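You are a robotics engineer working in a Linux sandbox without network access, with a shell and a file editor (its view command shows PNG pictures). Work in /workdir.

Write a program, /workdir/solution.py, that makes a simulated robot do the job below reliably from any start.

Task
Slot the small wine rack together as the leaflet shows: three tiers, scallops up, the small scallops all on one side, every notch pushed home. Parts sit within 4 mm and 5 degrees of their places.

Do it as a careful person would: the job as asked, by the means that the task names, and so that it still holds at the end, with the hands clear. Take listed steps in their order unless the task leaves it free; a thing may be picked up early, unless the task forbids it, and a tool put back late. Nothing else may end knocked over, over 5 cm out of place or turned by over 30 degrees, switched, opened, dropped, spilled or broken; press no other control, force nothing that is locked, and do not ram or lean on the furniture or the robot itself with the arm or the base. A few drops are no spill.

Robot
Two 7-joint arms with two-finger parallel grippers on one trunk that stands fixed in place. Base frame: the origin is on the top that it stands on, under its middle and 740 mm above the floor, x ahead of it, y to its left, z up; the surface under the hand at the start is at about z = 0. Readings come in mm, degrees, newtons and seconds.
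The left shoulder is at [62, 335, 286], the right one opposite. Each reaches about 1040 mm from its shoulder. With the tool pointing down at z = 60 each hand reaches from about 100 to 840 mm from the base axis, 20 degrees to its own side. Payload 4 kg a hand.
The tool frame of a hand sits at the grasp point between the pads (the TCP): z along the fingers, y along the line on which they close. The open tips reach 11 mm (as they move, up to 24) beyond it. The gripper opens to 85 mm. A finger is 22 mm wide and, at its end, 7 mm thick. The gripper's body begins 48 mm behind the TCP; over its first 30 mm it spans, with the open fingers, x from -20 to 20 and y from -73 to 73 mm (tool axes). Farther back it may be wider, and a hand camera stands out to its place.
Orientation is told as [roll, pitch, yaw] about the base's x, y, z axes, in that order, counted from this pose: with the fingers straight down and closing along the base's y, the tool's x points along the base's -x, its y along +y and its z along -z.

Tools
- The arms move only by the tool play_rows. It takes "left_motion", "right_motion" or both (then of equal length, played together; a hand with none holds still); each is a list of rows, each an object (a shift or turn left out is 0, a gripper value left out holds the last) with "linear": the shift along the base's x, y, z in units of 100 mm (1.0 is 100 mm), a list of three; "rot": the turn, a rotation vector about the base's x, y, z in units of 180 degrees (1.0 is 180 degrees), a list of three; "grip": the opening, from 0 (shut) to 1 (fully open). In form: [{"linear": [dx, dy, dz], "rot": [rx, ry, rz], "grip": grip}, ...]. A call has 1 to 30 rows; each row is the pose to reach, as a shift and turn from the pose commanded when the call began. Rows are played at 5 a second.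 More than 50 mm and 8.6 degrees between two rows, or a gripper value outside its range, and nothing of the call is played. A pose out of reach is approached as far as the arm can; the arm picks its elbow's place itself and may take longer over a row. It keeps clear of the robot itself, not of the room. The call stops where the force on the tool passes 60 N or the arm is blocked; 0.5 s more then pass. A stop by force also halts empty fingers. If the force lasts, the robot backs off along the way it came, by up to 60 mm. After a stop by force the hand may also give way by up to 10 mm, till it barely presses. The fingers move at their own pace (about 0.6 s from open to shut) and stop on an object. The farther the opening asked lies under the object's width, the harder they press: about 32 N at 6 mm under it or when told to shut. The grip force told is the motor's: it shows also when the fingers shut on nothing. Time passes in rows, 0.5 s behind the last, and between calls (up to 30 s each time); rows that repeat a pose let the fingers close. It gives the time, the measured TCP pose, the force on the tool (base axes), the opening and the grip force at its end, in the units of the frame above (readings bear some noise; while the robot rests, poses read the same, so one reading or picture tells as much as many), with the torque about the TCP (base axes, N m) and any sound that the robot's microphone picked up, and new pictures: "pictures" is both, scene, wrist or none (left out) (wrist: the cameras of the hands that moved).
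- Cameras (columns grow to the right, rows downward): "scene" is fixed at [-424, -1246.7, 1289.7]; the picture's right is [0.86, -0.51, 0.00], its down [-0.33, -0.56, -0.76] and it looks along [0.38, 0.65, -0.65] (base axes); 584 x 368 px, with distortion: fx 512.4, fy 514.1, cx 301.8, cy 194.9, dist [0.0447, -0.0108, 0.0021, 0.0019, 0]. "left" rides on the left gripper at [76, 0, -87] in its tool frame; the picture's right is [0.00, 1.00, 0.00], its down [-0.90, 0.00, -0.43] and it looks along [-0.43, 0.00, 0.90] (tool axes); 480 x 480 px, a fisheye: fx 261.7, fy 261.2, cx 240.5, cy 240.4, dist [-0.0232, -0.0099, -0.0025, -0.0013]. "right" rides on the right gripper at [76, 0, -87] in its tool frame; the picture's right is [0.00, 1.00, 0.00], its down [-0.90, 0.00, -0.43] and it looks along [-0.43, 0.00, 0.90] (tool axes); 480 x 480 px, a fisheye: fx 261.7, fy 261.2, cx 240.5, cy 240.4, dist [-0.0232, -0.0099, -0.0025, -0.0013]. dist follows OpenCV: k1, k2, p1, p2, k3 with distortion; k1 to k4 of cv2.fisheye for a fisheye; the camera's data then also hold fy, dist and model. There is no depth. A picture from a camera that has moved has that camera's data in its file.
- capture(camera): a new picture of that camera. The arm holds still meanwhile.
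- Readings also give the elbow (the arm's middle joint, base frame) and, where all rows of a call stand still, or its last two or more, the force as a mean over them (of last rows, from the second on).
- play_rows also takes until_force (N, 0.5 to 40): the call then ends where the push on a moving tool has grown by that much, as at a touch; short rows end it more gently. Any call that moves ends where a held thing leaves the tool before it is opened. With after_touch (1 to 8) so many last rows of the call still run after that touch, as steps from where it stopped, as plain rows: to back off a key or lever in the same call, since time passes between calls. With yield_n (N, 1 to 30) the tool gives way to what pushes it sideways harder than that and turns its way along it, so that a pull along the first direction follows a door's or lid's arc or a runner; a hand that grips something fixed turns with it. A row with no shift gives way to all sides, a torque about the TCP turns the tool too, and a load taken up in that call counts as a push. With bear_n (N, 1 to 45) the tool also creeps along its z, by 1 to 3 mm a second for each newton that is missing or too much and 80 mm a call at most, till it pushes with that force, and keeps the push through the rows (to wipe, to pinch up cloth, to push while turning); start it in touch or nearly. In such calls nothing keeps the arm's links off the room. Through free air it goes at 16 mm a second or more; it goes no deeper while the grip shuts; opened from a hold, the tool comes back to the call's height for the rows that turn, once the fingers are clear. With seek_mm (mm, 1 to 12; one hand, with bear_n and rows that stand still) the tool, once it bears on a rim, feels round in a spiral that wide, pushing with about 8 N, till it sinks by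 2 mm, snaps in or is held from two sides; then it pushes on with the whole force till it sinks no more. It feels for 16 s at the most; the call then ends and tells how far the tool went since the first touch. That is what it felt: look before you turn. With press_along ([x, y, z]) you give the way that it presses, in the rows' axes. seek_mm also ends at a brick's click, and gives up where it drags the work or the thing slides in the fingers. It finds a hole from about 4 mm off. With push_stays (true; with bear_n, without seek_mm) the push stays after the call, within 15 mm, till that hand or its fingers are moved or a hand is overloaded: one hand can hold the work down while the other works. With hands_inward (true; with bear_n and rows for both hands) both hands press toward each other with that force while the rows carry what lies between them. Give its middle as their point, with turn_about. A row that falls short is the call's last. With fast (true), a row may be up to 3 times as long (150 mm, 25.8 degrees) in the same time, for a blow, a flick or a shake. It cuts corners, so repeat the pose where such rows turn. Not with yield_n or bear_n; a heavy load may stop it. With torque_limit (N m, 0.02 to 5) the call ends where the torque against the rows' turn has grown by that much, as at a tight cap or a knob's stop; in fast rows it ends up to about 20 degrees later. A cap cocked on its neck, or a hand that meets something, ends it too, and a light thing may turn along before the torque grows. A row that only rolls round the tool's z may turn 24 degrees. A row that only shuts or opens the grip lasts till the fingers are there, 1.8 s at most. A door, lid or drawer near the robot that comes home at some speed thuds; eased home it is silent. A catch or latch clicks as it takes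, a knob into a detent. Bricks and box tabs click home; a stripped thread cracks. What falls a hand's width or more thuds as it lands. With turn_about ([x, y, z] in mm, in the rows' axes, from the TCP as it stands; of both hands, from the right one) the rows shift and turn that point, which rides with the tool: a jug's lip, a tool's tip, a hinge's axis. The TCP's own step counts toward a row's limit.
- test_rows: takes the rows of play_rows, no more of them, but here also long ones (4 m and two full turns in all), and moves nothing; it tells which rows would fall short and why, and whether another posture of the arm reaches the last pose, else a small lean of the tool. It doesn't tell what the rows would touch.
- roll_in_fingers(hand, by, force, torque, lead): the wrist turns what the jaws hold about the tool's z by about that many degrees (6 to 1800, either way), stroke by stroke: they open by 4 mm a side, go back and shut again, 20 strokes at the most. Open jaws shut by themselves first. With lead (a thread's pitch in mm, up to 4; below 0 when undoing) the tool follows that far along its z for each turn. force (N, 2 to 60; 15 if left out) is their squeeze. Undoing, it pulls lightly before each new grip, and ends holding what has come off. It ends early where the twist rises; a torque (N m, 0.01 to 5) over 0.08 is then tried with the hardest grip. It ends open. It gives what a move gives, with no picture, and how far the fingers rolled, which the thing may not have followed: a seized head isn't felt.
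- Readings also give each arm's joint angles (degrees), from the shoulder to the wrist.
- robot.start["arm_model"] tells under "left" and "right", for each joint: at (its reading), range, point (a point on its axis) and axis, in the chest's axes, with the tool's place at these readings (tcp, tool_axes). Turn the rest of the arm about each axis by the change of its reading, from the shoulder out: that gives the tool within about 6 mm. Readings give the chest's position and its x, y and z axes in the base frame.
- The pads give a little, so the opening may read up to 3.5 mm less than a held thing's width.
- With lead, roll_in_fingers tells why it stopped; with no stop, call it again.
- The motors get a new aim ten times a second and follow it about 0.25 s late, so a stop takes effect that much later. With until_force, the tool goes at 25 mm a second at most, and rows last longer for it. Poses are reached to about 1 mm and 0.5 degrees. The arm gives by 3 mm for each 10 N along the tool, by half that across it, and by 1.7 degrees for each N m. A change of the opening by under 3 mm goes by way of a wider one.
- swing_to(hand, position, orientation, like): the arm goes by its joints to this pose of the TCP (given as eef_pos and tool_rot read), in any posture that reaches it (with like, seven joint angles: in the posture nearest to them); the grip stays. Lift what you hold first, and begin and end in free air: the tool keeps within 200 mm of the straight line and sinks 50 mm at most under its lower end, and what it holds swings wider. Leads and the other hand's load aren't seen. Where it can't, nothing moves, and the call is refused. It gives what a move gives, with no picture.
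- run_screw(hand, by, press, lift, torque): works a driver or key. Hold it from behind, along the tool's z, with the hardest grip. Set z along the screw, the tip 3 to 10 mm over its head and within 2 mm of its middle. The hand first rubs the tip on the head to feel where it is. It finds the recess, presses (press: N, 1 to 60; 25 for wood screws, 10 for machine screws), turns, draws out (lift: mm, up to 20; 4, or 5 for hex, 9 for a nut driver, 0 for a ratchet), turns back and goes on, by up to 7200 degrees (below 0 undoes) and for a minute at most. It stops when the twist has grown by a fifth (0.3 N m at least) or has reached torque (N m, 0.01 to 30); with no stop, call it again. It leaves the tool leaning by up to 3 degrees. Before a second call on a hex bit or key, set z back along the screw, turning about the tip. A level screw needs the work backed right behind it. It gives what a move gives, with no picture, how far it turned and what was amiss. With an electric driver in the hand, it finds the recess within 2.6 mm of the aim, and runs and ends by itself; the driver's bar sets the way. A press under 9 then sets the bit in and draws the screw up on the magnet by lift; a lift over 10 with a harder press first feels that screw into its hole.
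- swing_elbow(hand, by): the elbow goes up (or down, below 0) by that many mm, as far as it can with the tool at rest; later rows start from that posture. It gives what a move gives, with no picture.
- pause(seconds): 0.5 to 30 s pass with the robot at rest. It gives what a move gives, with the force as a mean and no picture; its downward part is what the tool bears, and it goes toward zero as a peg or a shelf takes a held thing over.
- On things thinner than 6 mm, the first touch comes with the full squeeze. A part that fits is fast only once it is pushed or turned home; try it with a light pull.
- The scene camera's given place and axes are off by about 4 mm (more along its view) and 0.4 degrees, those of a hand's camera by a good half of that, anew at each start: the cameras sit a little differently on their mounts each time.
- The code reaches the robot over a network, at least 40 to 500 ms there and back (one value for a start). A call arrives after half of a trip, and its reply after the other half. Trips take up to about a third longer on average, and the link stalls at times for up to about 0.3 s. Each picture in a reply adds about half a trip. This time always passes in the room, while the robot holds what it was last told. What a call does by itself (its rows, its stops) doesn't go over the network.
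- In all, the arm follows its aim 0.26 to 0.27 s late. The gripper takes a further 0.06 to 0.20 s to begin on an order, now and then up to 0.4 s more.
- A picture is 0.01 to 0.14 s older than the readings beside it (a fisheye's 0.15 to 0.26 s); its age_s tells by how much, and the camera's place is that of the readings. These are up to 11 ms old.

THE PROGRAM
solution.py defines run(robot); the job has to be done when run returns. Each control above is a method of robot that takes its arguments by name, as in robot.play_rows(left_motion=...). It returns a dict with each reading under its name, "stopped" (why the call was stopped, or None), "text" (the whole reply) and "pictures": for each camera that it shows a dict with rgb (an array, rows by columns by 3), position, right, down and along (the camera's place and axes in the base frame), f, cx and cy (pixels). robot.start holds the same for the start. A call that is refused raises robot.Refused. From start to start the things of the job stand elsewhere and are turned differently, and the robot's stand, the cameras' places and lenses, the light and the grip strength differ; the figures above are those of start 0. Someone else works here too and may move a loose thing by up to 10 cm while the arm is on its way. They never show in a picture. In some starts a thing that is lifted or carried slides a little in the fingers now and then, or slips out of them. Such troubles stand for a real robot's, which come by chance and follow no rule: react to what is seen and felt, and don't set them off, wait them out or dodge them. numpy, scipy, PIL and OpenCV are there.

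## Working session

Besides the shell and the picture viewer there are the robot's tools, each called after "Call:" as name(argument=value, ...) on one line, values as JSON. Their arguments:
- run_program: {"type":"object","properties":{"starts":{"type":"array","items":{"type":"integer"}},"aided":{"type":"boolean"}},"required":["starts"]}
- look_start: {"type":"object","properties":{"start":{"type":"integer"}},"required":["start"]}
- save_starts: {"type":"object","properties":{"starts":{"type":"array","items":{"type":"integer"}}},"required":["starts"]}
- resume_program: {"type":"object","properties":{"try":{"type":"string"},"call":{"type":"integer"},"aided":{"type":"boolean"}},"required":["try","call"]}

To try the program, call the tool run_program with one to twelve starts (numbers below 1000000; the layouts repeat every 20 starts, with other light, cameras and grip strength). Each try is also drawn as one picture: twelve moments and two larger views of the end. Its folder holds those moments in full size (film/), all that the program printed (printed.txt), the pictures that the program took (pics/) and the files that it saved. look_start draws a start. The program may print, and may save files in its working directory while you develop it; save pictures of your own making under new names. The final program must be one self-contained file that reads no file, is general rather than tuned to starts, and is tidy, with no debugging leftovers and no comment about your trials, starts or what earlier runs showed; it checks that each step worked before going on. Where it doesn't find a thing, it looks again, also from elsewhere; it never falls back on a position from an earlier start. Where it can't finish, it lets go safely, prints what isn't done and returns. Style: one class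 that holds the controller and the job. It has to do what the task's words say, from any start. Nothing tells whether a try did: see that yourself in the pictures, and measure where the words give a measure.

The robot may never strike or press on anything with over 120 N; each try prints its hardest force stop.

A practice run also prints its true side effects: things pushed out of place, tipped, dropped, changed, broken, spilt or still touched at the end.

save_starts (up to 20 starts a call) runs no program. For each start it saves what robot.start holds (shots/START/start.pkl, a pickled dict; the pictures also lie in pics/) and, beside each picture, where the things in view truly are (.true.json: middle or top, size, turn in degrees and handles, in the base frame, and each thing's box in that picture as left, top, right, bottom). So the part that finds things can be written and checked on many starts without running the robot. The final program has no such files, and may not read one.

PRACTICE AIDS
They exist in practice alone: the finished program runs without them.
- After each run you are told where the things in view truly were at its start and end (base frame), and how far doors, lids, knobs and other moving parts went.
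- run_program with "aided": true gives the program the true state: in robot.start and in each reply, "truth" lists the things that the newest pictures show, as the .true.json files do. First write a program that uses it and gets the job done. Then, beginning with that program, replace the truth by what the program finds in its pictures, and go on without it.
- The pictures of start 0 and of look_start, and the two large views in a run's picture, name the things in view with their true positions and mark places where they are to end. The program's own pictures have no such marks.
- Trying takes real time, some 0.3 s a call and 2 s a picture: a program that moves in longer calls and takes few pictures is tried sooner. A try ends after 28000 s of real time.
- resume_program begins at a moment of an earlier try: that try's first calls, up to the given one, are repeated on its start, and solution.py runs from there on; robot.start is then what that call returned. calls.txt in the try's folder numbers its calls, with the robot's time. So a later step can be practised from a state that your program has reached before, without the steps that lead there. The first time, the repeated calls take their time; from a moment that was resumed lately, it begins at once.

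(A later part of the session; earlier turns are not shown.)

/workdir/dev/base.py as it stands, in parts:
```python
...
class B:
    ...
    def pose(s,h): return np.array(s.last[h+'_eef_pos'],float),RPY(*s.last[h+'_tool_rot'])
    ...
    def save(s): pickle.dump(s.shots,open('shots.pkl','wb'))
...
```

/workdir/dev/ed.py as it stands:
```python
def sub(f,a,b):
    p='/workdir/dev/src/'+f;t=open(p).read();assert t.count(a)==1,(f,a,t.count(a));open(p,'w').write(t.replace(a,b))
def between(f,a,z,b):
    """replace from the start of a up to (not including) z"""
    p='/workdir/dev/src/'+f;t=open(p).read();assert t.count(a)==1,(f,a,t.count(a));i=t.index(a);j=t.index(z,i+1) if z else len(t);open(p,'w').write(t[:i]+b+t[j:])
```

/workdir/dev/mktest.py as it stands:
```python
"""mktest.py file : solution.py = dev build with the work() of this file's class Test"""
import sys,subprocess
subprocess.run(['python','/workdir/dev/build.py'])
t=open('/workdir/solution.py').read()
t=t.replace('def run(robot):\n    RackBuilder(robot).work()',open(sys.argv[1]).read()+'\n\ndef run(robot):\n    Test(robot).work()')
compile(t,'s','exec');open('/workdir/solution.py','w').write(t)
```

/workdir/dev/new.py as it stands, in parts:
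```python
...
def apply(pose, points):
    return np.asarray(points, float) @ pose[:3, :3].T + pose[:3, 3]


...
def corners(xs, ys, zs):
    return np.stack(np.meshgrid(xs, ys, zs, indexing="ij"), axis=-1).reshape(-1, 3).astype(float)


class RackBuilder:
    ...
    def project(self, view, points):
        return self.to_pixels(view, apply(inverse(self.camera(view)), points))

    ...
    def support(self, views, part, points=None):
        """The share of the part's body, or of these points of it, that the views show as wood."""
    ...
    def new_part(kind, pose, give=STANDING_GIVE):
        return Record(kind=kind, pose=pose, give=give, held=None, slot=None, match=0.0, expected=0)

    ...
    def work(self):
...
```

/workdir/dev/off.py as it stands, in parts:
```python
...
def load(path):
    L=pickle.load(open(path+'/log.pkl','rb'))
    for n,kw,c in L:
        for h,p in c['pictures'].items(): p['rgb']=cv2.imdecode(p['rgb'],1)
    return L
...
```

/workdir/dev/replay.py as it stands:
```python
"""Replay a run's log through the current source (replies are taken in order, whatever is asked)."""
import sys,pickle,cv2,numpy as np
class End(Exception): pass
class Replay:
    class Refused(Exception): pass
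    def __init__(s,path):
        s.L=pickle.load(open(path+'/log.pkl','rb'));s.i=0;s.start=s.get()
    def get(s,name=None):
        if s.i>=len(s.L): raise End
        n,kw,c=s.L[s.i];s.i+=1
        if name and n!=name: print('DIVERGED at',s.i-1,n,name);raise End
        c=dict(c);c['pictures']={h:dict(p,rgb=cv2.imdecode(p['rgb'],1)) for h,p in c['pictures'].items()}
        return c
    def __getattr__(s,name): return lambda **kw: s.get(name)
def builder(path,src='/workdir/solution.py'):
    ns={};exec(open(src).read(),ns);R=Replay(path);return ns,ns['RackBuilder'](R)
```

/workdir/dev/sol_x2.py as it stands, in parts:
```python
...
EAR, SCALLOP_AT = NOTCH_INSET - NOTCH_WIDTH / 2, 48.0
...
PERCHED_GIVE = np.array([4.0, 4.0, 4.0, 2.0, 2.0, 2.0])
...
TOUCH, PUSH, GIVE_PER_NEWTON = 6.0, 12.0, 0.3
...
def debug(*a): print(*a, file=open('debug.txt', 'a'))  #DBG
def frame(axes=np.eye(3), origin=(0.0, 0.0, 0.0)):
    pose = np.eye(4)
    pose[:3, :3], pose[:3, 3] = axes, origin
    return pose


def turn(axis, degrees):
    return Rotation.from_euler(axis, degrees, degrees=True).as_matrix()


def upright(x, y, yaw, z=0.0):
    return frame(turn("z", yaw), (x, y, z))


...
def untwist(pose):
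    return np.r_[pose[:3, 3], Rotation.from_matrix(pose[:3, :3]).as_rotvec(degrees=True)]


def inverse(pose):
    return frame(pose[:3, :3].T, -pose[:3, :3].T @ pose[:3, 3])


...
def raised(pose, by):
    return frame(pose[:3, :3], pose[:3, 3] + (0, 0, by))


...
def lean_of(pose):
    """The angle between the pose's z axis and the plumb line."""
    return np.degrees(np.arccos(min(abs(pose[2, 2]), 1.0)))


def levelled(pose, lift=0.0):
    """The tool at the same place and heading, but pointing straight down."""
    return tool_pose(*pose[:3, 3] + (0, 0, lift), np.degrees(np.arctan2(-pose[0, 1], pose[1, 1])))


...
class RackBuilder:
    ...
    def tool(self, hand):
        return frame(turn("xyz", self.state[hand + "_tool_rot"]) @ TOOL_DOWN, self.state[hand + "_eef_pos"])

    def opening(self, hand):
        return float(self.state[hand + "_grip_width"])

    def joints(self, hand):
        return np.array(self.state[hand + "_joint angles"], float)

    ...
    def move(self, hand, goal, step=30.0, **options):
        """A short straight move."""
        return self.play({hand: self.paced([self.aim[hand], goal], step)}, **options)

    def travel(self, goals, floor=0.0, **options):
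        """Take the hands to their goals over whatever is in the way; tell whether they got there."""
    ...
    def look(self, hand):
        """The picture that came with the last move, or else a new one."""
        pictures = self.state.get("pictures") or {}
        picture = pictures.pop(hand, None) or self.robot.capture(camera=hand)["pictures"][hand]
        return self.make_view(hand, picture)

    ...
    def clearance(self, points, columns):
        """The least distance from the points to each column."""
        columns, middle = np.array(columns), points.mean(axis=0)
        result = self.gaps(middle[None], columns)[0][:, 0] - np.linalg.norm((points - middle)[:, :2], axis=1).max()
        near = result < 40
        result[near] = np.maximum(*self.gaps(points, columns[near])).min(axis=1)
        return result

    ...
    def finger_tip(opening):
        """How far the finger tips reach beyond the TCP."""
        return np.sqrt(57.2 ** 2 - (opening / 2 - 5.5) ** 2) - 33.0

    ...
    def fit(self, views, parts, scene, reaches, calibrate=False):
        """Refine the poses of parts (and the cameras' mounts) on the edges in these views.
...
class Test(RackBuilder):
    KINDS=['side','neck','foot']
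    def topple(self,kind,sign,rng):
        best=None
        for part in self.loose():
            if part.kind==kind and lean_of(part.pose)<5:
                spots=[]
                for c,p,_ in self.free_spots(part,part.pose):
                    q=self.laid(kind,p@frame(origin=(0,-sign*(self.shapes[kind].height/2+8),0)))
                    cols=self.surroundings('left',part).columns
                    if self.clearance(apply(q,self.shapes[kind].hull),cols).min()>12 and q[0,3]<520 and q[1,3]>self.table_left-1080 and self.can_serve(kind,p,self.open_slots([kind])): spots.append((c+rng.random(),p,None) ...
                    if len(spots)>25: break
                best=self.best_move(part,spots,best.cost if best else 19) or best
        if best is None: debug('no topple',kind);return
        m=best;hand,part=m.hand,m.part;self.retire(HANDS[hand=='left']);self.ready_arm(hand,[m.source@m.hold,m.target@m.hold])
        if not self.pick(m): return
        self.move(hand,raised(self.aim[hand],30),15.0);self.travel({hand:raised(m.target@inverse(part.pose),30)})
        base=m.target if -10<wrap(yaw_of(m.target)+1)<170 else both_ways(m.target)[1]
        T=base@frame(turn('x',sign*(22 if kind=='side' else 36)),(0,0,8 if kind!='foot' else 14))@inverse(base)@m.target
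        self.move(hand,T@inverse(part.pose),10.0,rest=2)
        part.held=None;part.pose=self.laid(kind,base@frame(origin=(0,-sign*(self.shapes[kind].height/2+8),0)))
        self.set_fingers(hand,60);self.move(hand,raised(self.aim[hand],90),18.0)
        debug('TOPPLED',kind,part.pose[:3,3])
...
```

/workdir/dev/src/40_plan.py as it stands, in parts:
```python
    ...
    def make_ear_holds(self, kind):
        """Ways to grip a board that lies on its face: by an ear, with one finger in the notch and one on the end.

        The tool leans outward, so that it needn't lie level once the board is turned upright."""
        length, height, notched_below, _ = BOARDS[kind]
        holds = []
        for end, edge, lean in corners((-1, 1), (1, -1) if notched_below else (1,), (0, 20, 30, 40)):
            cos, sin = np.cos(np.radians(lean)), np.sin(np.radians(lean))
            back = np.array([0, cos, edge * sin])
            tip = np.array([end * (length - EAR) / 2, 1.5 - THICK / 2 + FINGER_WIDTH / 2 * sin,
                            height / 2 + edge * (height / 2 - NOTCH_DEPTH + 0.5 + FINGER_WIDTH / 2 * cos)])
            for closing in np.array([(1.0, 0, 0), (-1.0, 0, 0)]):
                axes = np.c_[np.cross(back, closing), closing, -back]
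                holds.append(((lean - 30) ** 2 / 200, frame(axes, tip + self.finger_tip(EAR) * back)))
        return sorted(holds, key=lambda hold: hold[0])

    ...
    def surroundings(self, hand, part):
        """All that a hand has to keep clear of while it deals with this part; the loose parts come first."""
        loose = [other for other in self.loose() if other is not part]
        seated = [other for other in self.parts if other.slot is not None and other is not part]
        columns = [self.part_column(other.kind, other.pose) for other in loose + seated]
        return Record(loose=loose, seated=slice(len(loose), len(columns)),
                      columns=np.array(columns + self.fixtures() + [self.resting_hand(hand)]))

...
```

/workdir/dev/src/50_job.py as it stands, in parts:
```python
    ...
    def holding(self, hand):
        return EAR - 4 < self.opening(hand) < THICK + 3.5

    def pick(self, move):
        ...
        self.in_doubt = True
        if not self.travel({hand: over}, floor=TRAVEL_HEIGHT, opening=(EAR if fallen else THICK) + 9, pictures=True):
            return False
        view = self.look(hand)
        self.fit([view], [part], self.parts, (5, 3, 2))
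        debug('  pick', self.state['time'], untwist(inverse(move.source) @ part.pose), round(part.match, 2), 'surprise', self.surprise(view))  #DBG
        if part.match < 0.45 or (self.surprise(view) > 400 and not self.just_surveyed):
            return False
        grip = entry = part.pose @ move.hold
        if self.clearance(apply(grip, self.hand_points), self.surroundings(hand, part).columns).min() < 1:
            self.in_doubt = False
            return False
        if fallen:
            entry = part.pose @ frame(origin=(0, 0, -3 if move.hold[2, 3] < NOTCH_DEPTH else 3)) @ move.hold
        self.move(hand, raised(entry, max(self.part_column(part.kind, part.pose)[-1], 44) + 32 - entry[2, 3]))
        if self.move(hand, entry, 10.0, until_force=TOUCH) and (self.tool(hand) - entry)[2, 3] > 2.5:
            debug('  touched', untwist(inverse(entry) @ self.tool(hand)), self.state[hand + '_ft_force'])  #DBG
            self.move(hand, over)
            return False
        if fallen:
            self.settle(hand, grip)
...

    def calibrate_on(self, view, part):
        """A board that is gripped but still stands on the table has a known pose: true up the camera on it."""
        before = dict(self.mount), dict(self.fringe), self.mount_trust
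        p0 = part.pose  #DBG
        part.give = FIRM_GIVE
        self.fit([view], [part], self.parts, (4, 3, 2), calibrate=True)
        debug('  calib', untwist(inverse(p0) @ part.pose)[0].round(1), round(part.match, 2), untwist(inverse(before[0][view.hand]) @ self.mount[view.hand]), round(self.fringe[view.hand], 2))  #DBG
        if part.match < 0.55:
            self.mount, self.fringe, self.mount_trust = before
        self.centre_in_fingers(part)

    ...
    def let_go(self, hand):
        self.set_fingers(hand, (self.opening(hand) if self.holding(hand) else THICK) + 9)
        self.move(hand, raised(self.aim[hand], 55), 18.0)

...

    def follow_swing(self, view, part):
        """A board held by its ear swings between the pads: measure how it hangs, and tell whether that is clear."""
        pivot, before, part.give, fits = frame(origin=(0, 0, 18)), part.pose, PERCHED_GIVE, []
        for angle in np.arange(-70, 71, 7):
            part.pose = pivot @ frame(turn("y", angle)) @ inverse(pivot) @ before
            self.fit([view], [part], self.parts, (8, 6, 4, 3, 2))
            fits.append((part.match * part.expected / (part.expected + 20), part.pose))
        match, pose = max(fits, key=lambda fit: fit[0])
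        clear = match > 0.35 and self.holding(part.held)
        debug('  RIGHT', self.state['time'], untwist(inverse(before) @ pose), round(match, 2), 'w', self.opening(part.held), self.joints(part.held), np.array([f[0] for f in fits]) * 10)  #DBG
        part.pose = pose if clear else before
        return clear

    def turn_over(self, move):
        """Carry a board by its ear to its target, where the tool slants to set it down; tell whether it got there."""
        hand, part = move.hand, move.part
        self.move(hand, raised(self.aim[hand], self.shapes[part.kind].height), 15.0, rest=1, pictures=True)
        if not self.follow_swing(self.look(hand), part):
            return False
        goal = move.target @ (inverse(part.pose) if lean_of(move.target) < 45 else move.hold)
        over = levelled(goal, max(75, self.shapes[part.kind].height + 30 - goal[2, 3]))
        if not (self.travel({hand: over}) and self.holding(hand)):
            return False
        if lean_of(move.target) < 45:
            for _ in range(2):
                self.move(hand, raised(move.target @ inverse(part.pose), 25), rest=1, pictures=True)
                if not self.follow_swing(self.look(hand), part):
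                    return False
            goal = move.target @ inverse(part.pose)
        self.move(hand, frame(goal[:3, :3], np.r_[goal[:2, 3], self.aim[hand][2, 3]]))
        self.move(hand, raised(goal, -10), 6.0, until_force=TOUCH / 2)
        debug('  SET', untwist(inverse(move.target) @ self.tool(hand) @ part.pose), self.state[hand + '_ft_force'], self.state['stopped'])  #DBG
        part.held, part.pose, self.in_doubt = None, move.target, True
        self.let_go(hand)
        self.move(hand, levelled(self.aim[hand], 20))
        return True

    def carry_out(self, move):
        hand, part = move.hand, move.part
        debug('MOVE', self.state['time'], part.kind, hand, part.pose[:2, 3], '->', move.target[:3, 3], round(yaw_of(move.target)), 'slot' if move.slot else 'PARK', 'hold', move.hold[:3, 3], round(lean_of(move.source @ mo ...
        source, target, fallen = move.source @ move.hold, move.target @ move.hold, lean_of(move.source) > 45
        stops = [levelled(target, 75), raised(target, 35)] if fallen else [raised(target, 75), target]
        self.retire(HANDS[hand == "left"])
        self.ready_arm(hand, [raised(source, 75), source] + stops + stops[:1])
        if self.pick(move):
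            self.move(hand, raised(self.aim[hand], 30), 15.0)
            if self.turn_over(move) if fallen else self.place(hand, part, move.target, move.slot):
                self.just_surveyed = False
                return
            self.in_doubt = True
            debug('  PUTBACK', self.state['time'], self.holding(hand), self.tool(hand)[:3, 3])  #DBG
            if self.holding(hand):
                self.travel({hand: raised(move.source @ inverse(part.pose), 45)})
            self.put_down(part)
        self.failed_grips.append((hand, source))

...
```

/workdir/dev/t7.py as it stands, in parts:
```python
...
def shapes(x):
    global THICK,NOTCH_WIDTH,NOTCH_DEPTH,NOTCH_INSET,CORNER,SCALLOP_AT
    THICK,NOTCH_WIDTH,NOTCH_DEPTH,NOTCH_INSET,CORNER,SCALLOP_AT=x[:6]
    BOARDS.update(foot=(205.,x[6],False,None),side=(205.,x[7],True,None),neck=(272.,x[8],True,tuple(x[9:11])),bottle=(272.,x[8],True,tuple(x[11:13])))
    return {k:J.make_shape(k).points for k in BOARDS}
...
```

View /workdir/view/a.png

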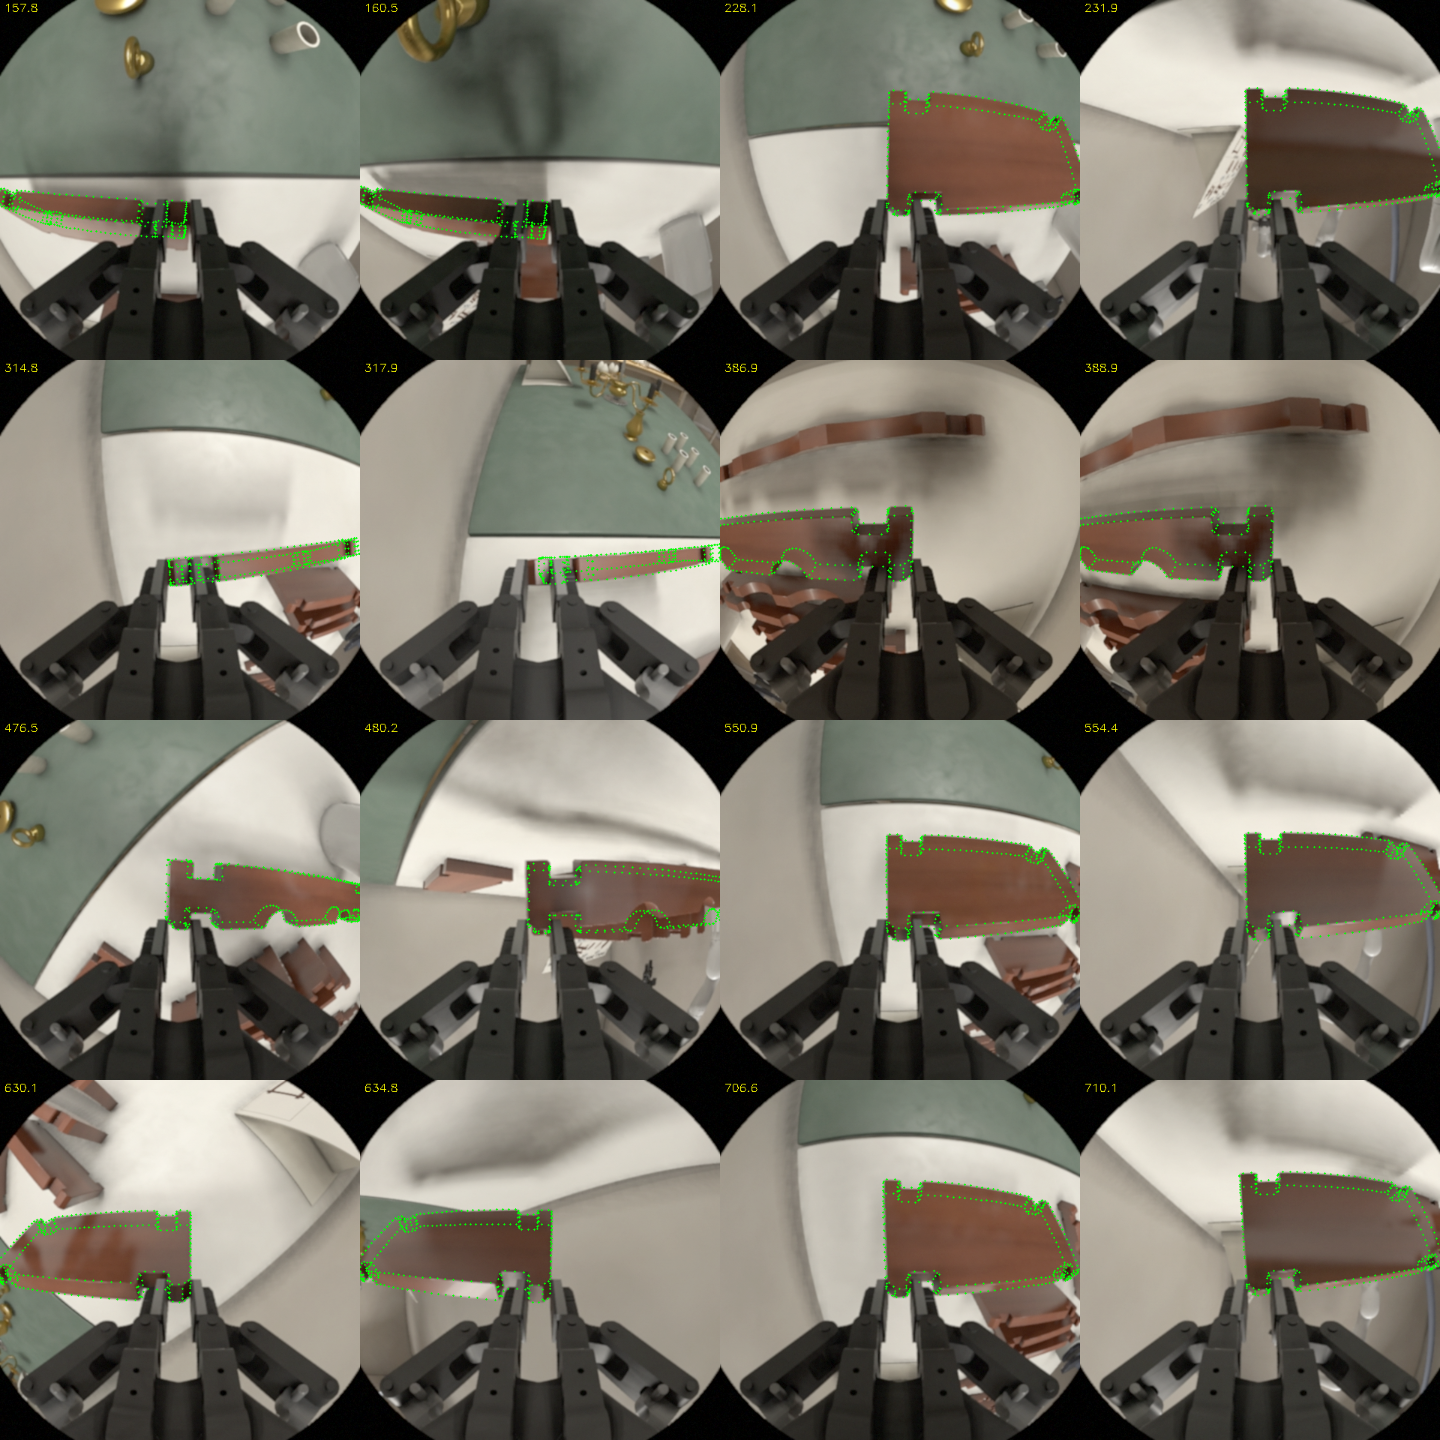

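```bash
cd /workdir/dev; cat > t24.py <<'E'
import replay,numpy as np,cv2,sys,pickle
np.set_printoptions(precision=2,suppress=True,linewidth=200)
run=sys.argv[1]
ns,B=replay.builder('/workdir/runs/'+run,'/workdir/dev/sol_x2.py');ns['debug']=lambda *a:None
B=ns['Test'](B.robot);old=B.surprise;data=[];oldm=B.carry_out;cur=[None];oldf=B.find_lying;sv=[None]
def co(m): cur[0]=m;oldm(m)
def fl(views,kinds,known):
    p=oldf(views,kinds,known)
    if p and p.kind=='side': sv[0]=(views,p.pose.copy())
    return p
def sur(v):
    m=cur[0]
    if m and m.part.kind=='side' and ns['lean_of'](m.part.pose)>45 and (not data or data[-1][0]!=B.state['time']):
        data.append((B.state['time'],v,m.part.pose.copy(),dict(B.mount),dict(B.fringe),sv[0]))
    return old(v)
B.surprise=sur;B.carry_out=co;B.find_lying=fl
try: B.work()
except replay.End: pass
pickle.dump(data,open(f'/tmp/hover_{run}.pkl','wb'))
E
(python t24.py 013_start1 >/dev/null & python t24.py 013_start2 > /dev/null; wait)
cat > t25.py <<'E'
import replay,numpy as np,cv2,sys,pickle
from PIL import Image
np.set_printoptions(precision=2,suppress=True,linewidth=200)
ims=[]
for run in ['013_start1','013_start2']:
    ns,B=replay.builder('/workdir/runs/'+run,'/workdir/dev/new.py');globals().update({k:ns[k] for k in('corners','apply')})
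    for t,v,pose,B.mount,B.fringe,(views,spose) in pickle.load(open(f'/tmp/hover_{run}.pkl','rb')):
        p=B.new_part('side',pose);out=[]
        for inset in (1.0,1.5):
            out.append(np.array([B.support([v],p,corners((inset-102.5,102.5-inset),(-8,0,8),(z,))) for z in (inset,101.6-inset)]))
        q=B.new_part('side',spose);inset=1.5
        out.append(np.array([B.support(views,q,corners((inset-102.5,102.5-inset),(-8,0,8),(z,))) for z in (inset,101.6-inset)]))
        print(run,t,*out,round(pose[:3,2]@spose[:3,2]))
        row=[]
        for x,z in ((-102.5,0),(102.5,0),(-102.5,101.6),(102.5,101.6)):
            c=B.project(v,apply(pose,[x,0,z]));row.append(cv2.resize(cv2.getRectSubPix(np.uint8(255*(v.image/255)**.7),(32,32),tuple(map(float,c))),(96,96),interpolation=cv2.INTER_CUBIC))
        ims.append(np.pad(np.hstack(row),((4,4),(8,8),(0,0))))
while len(ims)%2: ims.append(0*ims[0])
Image.fromarray(np.vstack([np.hstack(ims[i:i+2]) for i in range(0,len(ims),2)])).save('/workdir/view/a.png')
E
python t25.py
```

```text
013_start1 147.0 [0.67 1.  ] [1. 1.] [0.92 0.72] 1
013_start1 216.8 [1.   0.33] [1.  0.5] [0.93 0.36] 1
013_start1 301.6 [1.   0.33] [1.   0.33] [0.73 0.87] 1
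013_start1 539.6 [1.   0.33] [1.   0.33] [0.83 0.56] 1
013_start1 617.1 [1.   0.33] [1.  0.5] [0.83 0.44] 1
013_start1 695.2 [1.   0.33] [1.   0.67] [0.87 0.43] 1
013_start2 165.4 [1.   0.33] [1.   0.33] [0.79 0.68] 1
013_start2 253.4 [1.   0.33] [1.   0.33] [0.87 0.45] 1
013_start2 343.4 [1.   0.33] [1.   0.33] [0.83 0.28] 1
013_start2 439.5 [1.   0.33] [1.   0.33] [0.89 0.41] 1
013_start2 529.9 [1.   0.33] [1.   0.33] [0.7  0.32] 1
013_start2 625.6 [1.   0.33] [1.  0.5] [0.89 0.25] 1
013_start2 727.9 [1.   0.33] [1.   0.67] [0.8  0.45] 1
013_start2 804.6 [1. 1.] [1. 1.] [0.93 0.7 ] 1
```

View /workdir/view/a.png

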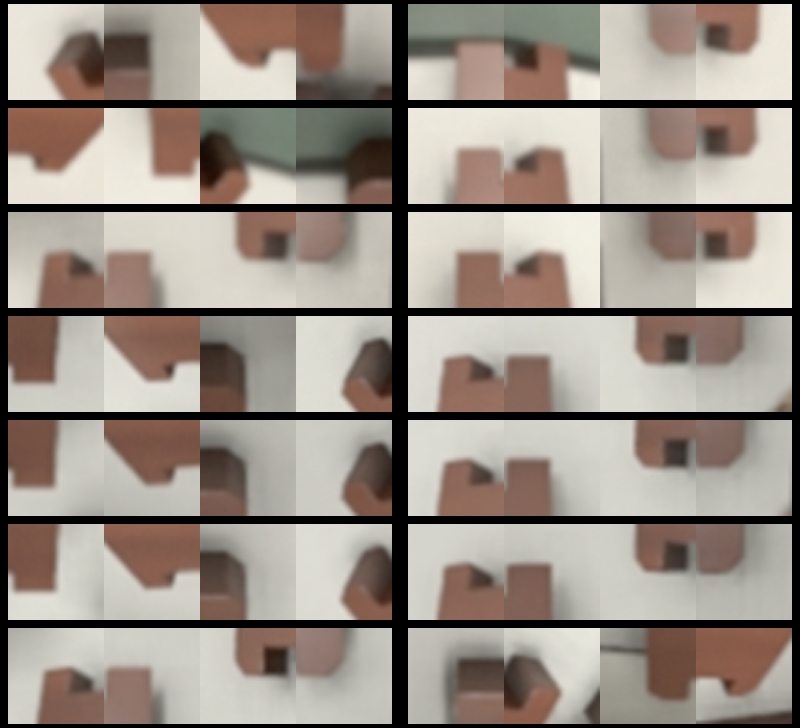

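```bash
cd /workdir/dev; python - <<'E'
from ed import *
sub('40_plan.py','''                holds.append(((lean - 30) ** 2 / 200, frame(axes, tip + self.finger_tip(EAR) * back)))
''','''                if kind != "side" or axes[2, 0] * edge < 0:
                    holds.append(((lean - 30) ** 2 / 200, frame(axes, tip + self.finger_tip(EAR) * back)))
''')
sub('40_plan.py','''        The tool leans outward, so that it needn't lie level once the board is turned upright."""''','''        The tool leans outward, so that it needn't lie level once the board is turned upright.
        A side swings far in such a grip, so the camera has to look at its face."""''')
sub('50_job.py','''        grip = entry = part.pose @ move.hold
        if self.clearance(apply(grip, self.hand_points), self.surroundings(hand, part).columns).min() < 1:
            self.in_doubt = False
''','''        grip = entry = part.pose @ move.hold
        cramped = self.clearance(apply(grip, self.hand_points), self.surroundings(hand, part).columns).min() < 1
        if cramped or (fallen and part.kind == "side" and self.mend_top(view, part)):
            self.in_doubt = False
''')
sub('50_job.py','''    def calibrate_on(self''','''    def mend_top(self, view, part):
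        """Only its cut corners tell a side's top: turn its pose round if they show below, and tell whether they do."""
        shape = self.shapes[part.kind]
        below, above = (self.support([view], part, corners((shape.low[0] + 1, shape.high[0] - 1), (-8, 0, 8), (z,)))
                        for z in (1, shape.height - 1))
        debug('  corners', below, above)  #DBG
        if above > below + 0.4:
            part.pose = part.pose @ frame(turn("y", 180), (0, 0, shape.height))
        return above > below + 0.4

    def calibrate_on(self''')
between('50_job.py','    def follow_swing(self','    def carry_out','''    def follow_swing(self, view, part):
        """A board held by its ear swings between the pads: measure how it hangs."""
        pivot, before, part.give, fits = frame(origin=(0, 0, 18)), part.pose, PERCHED_GIVE, [(0.45, part.pose)]
        for angle in np.arange(-63, 64, 7):
            part.pose = pivot @ frame(turn("y", angle)) @ inverse(pivot) @ before
            self.fit([view], [part], self.parts, (8, 6, 4, 3, 2))
            fits.append((part.match * part.expected / (part.expected + 20), part.pose))
        part.match, part.pose = max(fits, key=lambda fit: fit[0])
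        debug('  RIGHT', self.state['time'], untwist(inverse(before) @ part.pose), round(max(f[0] for f in fits[1:]), 2), 'w', self.opening(part.held), self.joints(part.held))  #DBG

    def turn_over(self, move):
        """Carry a board by its ear to its target, where the tool slants to set it down; tell whether it got there."""
        hand, part, goal = move.hand, move.part, move.target @ move.hold
        height = self.shapes[part.kind].height
        self.move(hand, raised(self.aim[hand], height - 30), 15.0, rest=1, pictures=True)
        self.follow_swing(self.look(hand), part)
        over = levelled(goal, max(75, height + 30 - goal[2, 3]))
        if not (self.holding(hand) and self.travel({hand: over}, pictures=True)):
            return False
        if lean_of(move.target) < 45:
            for lift in (30, 15):
                self.follow_swing(self.look(hand), part)
                goal = move.target @ inverse(part.pose)
                if not self.holding(hand) or self.move(hand, raised(goal, lift), rest=1, pictures=True):
                    return False
        else:
            self.move(hand, raised(goal, (over - goal)[2, 3]))
        self.move(hand, raised(goal, -10), 6.0, until_force=TOUCH / 2)
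        debug('  SET', untwist(inverse(move.target) @ self.tool(hand) @ part.pose), self.state[hand + '_ft_force'], self.state['stopped'])  #DBG
        part.held, part.pose, self.in_doubt = None, move.target, True
        self.let_go(hand)
        self.move(hand, levelled(self.aim[hand], 20))
        return True

''')
E
sed -i "s/KINDS=\['side','neck','foot'\]/KINDS=['foot','side','neck']/; s/best.cost if best else 19/best.cost if best else 19.9/" x2.py; python mktest.py x2.py; cp ../solution.py sol_x2.py
```

```text
1559 lines
```

Call:
run_program(starts=[1,2,3,4])

```text
start 1: the program ran to its end; ended at 228 s after 79 calls; force stops 0; side effects: none; picture: runs/014_start1/film.png
truly, at the start (base frame, mm): low foot middle [358.0, 195.0, 17.0], turned -7.0 degrees; low foot middle [330.0, 29.0, 17.0], turned 30.0 degrees; neck rail middle [329.0, 274.0, 22.0], turned -11.0 degrees; bottle rail middle [320.0, 335.0, 22.0], turned 0.0 degrees; tall side middle [275.0, -163.0, 51.0], turned 1.0 degrees; tall side middle [302.0, -215.0, 51.0], turned 4.0 degrees; neck rail middle [248.0, 387.0, 22.0], turned -4.0 degrees; bottle rail middle [303.0, 432.0, 22.0], turned 0.0 degrees; tall side middle [353.0, -265.0, 51.0], turned -3.0 degrees; tall side middle [407.0, -372.0, 51.0], turned -2.0 degrees; neck rail middle [390.0, 490.0, 22.0], turned 6.0 degrees; bottle rail middle [380.0, 604.0, 22.0], turned -176.0 degrees; leaflet middle [589.0, 162.0, 133.0], turned -87.0 degrees
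truly, at the end (base frame, mm): low foot middle [199.0, 557.0, 17.0], turned -3.0 degrees; low foot middle [330.0, 29.0, 17.0], turned 30.0 degrees; neck rail middle [329.0, 274.0, 22.0], turned -11.0 degrees; bottle rail middle [320.0, 335.0, 22.0], turned 0.0 degrees; tall side middle [275.0, -163.0, 51.0], turned 1.0 degrees; tall side middle [302.0, -215.0, 51.0], turned 4.0 degrees; neck rail middle [248.0, 387.0, 22.0], turned -4.0 degrees; bottle rail middle [303.0, 432.0, 22.0], turned 0.0 degrees; tall side middle [353.0, -265.0, 51.0], turned -3.0 degrees; tall side middle [440.0, -412.0, 51.0], turned 0.0 degrees; neck rail middle [390.0, 490.0, 22.0], turned 6.0 degrees; bottle rail middle [381.0, 611.0, 22.0], turned -180.0 degrees; hanging loop middle [360.0, -620.0, 27.0], turned -90.0 degrees; brass crown middle [380.0, -700.0, 12.0], turned -90.0 degrees; candle sleeve middle [288.0, -687.0, 29.0], turned -90.0 degrees; candle sleeve middle [222.0, -654.0, 29.0], turned -90.0 degrees
Stopped: test over
Not in place: foot board of layer 1, foot board of layer 1, neck board of layer 2, bottle board of layer 2, side board of layer 3, side board of layer 3, neck board of layer 4, bottle board of layer 4, side board of layer 5, side board of layer 5, neck board of layer 6, bottle board of layer 6

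start 2: the program ran to its end; ended at 361 s after 130 calls; force stops 0; side effects: none; picture: runs/014_start2/film.png
truly, at the start (base frame, mm): low foot middle [280.0, -20.0, 17.0], turned 140.0 degrees; low foot middle [284.0, -167.0, 17.0], turned -19.0 degrees; neck rail middle [239.0, 122.0, 22.0], turned -8.0 degrees; bottle rail middle [352.0, 183.0, 22.0], turned 0.0 degrees; tall side middle [343.0, -284.0, 51.0], turned 13.0 degrees; tall side middle [292.0, -364.0, 51.0], turned -4.0 degrees; neck rail middle [315.0, 241.0, 22.0], turned 1.0 degrees; bottle rail middle [326.0, 282.0, 22.0], turned 0.0 degrees; tall side middle [258.0, -417.0, 51.0], turned -3.0 degrees; tall side middle [382.0, -498.0, 51.0], turned -10.0 degrees; neck rail middle [321.0, 340.0, 22.0], turned 9.0 degrees; bottle rail middle [424.0, 414.0, 22.0], turned 0.0 degrees; leaflet middle [580.0, -111.0, 133.0], turned -95.0 degrees
truly, at the end (base frame, mm): low foot middle [380.0, 484.0, 17.0], turned -180.0 degrees; low foot middle [284.0, -167.0, 17.0], turned -19.0 degrees; neck rail middle [239.0, 122.0, 22.0], turned -8.0 degrees; bottle rail middle [441.0, 159.0, 22.0], turned -1.0 degrees; tall side middle [343.0, -284.0, 51.0], turned 13.0 degrees; tall side middle [292.0, -364.0, 51.0], turned -4.0 degrees; neck rail middle [316.0, 242.0, 22.0], turned 10.0 degrees; bottle rail middle [326.0, 283.0, 22.0], turned 1.0 degrees; tall side middle [258.0, -417.0, 51.0], turned -3.0 degrees; tall side middle [341.0, -494.0, 51.0], turned 0.0 degrees; neck rail middle [321.0, 340.0, 22.0], turned 9.0 degrees; bottle rail middle [424.0, 414.0, 22.0], turned 0.0 degrees; hanging loop middle [360.0, -770.0, 27.0], turned -90.0 degrees
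Stopped: test over
Not in place: foot board of layer 1, foot board of layer 1, neck board of layer 2, bottle board of layer 2, side board of layer 3, side board of layer 3, neck board of layer 4, bottle board of layer 4, side board of layer 5, side board of layer 5, neck board of layer 6, bottle board of layer 6

start 3: the program ran to its end; ended at 1457 s after 326 calls; force stops 0; side effects: none; picture: runs/014_start3/film.png
truly, at the start (base frame, mm): low foot middle [306.0, 240.0, 17.0], turned -165.0 degrees; low foot middle [281.0, 56.0, 17.0], turned 18.0 degrees; neck rail middle [357.0, 611.0, 22.0], turned -5.0 degrees; bottle rail middle [320.0, 335.0, 22.0], turned 0.0 degrees; tall side middle [227.0, -113.0, 51.0], turned 2.0 degrees; tall side middle [375.0, -173.0, 51.0], turned -5.0 degrees; neck rail middle [298.0, 383.0, 22.0], turned 5.0 degrees; bottle rail middle [330.0, 433.0, 22.0], turned 2.0 degrees; tall side middle [304.0, -261.0, 51.0], turned -1.0 degrees; tall side middle [430.0, -358.0, 51.0], turned -15.0 degrees; neck rail middle [336.0, 485.0, 22.0], turned -5.0 degrees; bottle rail middle [378.0, 549.0, 22.0], turned 4.0 degrees; leaflet middle [619.0, 100.0, 133.0], turned -90.0 degrees
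truly, at the end (base frame, mm): low foot middle [301.0, 281.0, 17.0], turned 180.0 degrees; low foot middle [281.0, 56.0, 17.0], turned 18.0 degrees; neck rail middle [357.0, 611.0, 22.0], turned -5.0 degrees; bottle rail middle [320.0, 335.0, 22.0], turned 0.0 degrees; tall side middle [560.0, -300.0, 51.0], turned 0.0 degrees; tall side middle [340.0, -180.0, 51.0], turned 0.0 degrees; neck rail middle [298.0, 383.0, 22.0], turned 5.0 degrees; bottle rail middle [330.0, 433.0, 22.0], turned 2.0 degrees; tall side middle [299.0, -307.0, 19.0], turned -5.0 degrees; tall side middle [428.0, -404.0, 9.0], turned -1.0 degrees; neck rail middle [336.0, 485.0, 22.0], turned -5.0 degrees; bottle rail middle [659.0, 520.0, 9.0], turned 89.0 degrees; hanging loop middle [360.0, -620.0, 27.0], turned -90.0 degrees; brass crown middle [380.0, -700.0, 12.0], turned -90.0 degrees; candle sleeve middle [288.0, -687.0, 29.0], turned -90.0 degrees; candle sleeve middle [222.0, -654.0, 29.0], turned -90.0 degrees
Stopped: test over
Not in place: foot board of layer 1, foot board of layer 1, neck board of layer 2, bottle board of layer 2, side board of layer 3, side board of layer 3, neck board of layer 4, bottle board of layer 4, side board of layer 5, side board of layer 5, neck board of layer 6, bottle board of layer 6

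start 4: the program ran to its end; ended at 1127 s after 296 calls; force stops 0; side effects: none; picture: runs/014_start4/film.png
truly, at the start (base frame, mm): low foot middle [346.0, 60.0, 17.0], turned 177.0 degrees; low foot middle [350.0, -9.0, 17.0], turned 7.0 degrees; neck rail middle [320.0, 285.0, 22.0], turned 0.0 degrees; bottle rail middle [318.0, 330.0, 22.0], turned -2.0 degrees; tall side middle [262.0, -106.0, 51.0], turned -12.0 degrees; tall side middle [230.0, -190.0, 51.0], turned 17.0 degrees; neck rail middle [291.0, 407.0, 22.0], turned -2.0 degrees; bottle rail middle [290.0, 165.0, 22.0], turned 177.0 degrees; tall side middle [334.0, -268.0, 51.0], turned -4.0 degrees; tall side middle [245.0, -359.0, 51.0], turned 2.0 degrees; neck rail middle [360.0, 501.0, 22.0], turned -172.0 degrees; bottle rail middle [292.0, 619.0, 22.0], turned -10.0 degrees; leaflet middle [589.0, 24.0, 133.0], turned -84.0 degrees
truly, at the end (base frame, mm): low foot middle [180.0, 568.0, 17.0], turned 179.0 degrees; low foot middle [350.0, -7.0, 17.0], turned 5.0 degrees; neck rail middle [320.0, 285.0, 22.0], turned 0.0 degrees; bottle rail middle [318.0, 330.0, 22.0], turned -2.0 degrees; tall side middle [272.0, -60.0, 30.0], turned -12.0 degrees; tall side middle [199.0, -260.0, 51.0], turned -90.0 degrees; neck rail middle [291.0, 407.0, 22.0], turned -2.0 degrees; bottle rail middle [290.0, 165.0, 22.0], turned 177.0 degrees; tall side middle [499.0, -321.0, 9.0], turned 2.0 degrees; tall side middle [400.0, -439.0, 51.0], turned 0.0 degrees; neck rail middle [360.0, 501.0, 22.0], turned -172.0 degrees; bottle rail middle [241.0, 617.0, 22.0], turned 0.0 degrees; hanging loop middle [360.0, -620.0, 27.0], turned -90.0 degrees; brass crown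 middle [380.0, -700.0, 12.0], turned -90.0 degrees; candle sleeve middle [288.0, -687.0, 29.0], turned -90.0 degrees; candle sleeve middle [222.0, -654.0, 29.0], turned -90.0 degrees
Stopped: test over
Not in place: foot board of layer 1, foot board of layer 1, neck board of layer 2, bottle board of layer 2, side board of layer 3, side board of layer 3, neck board of layer 4, bottle board of layer 4, side board of layer 5, side board of layer 5, neck board of layer 6, bottle board of layer 6
```

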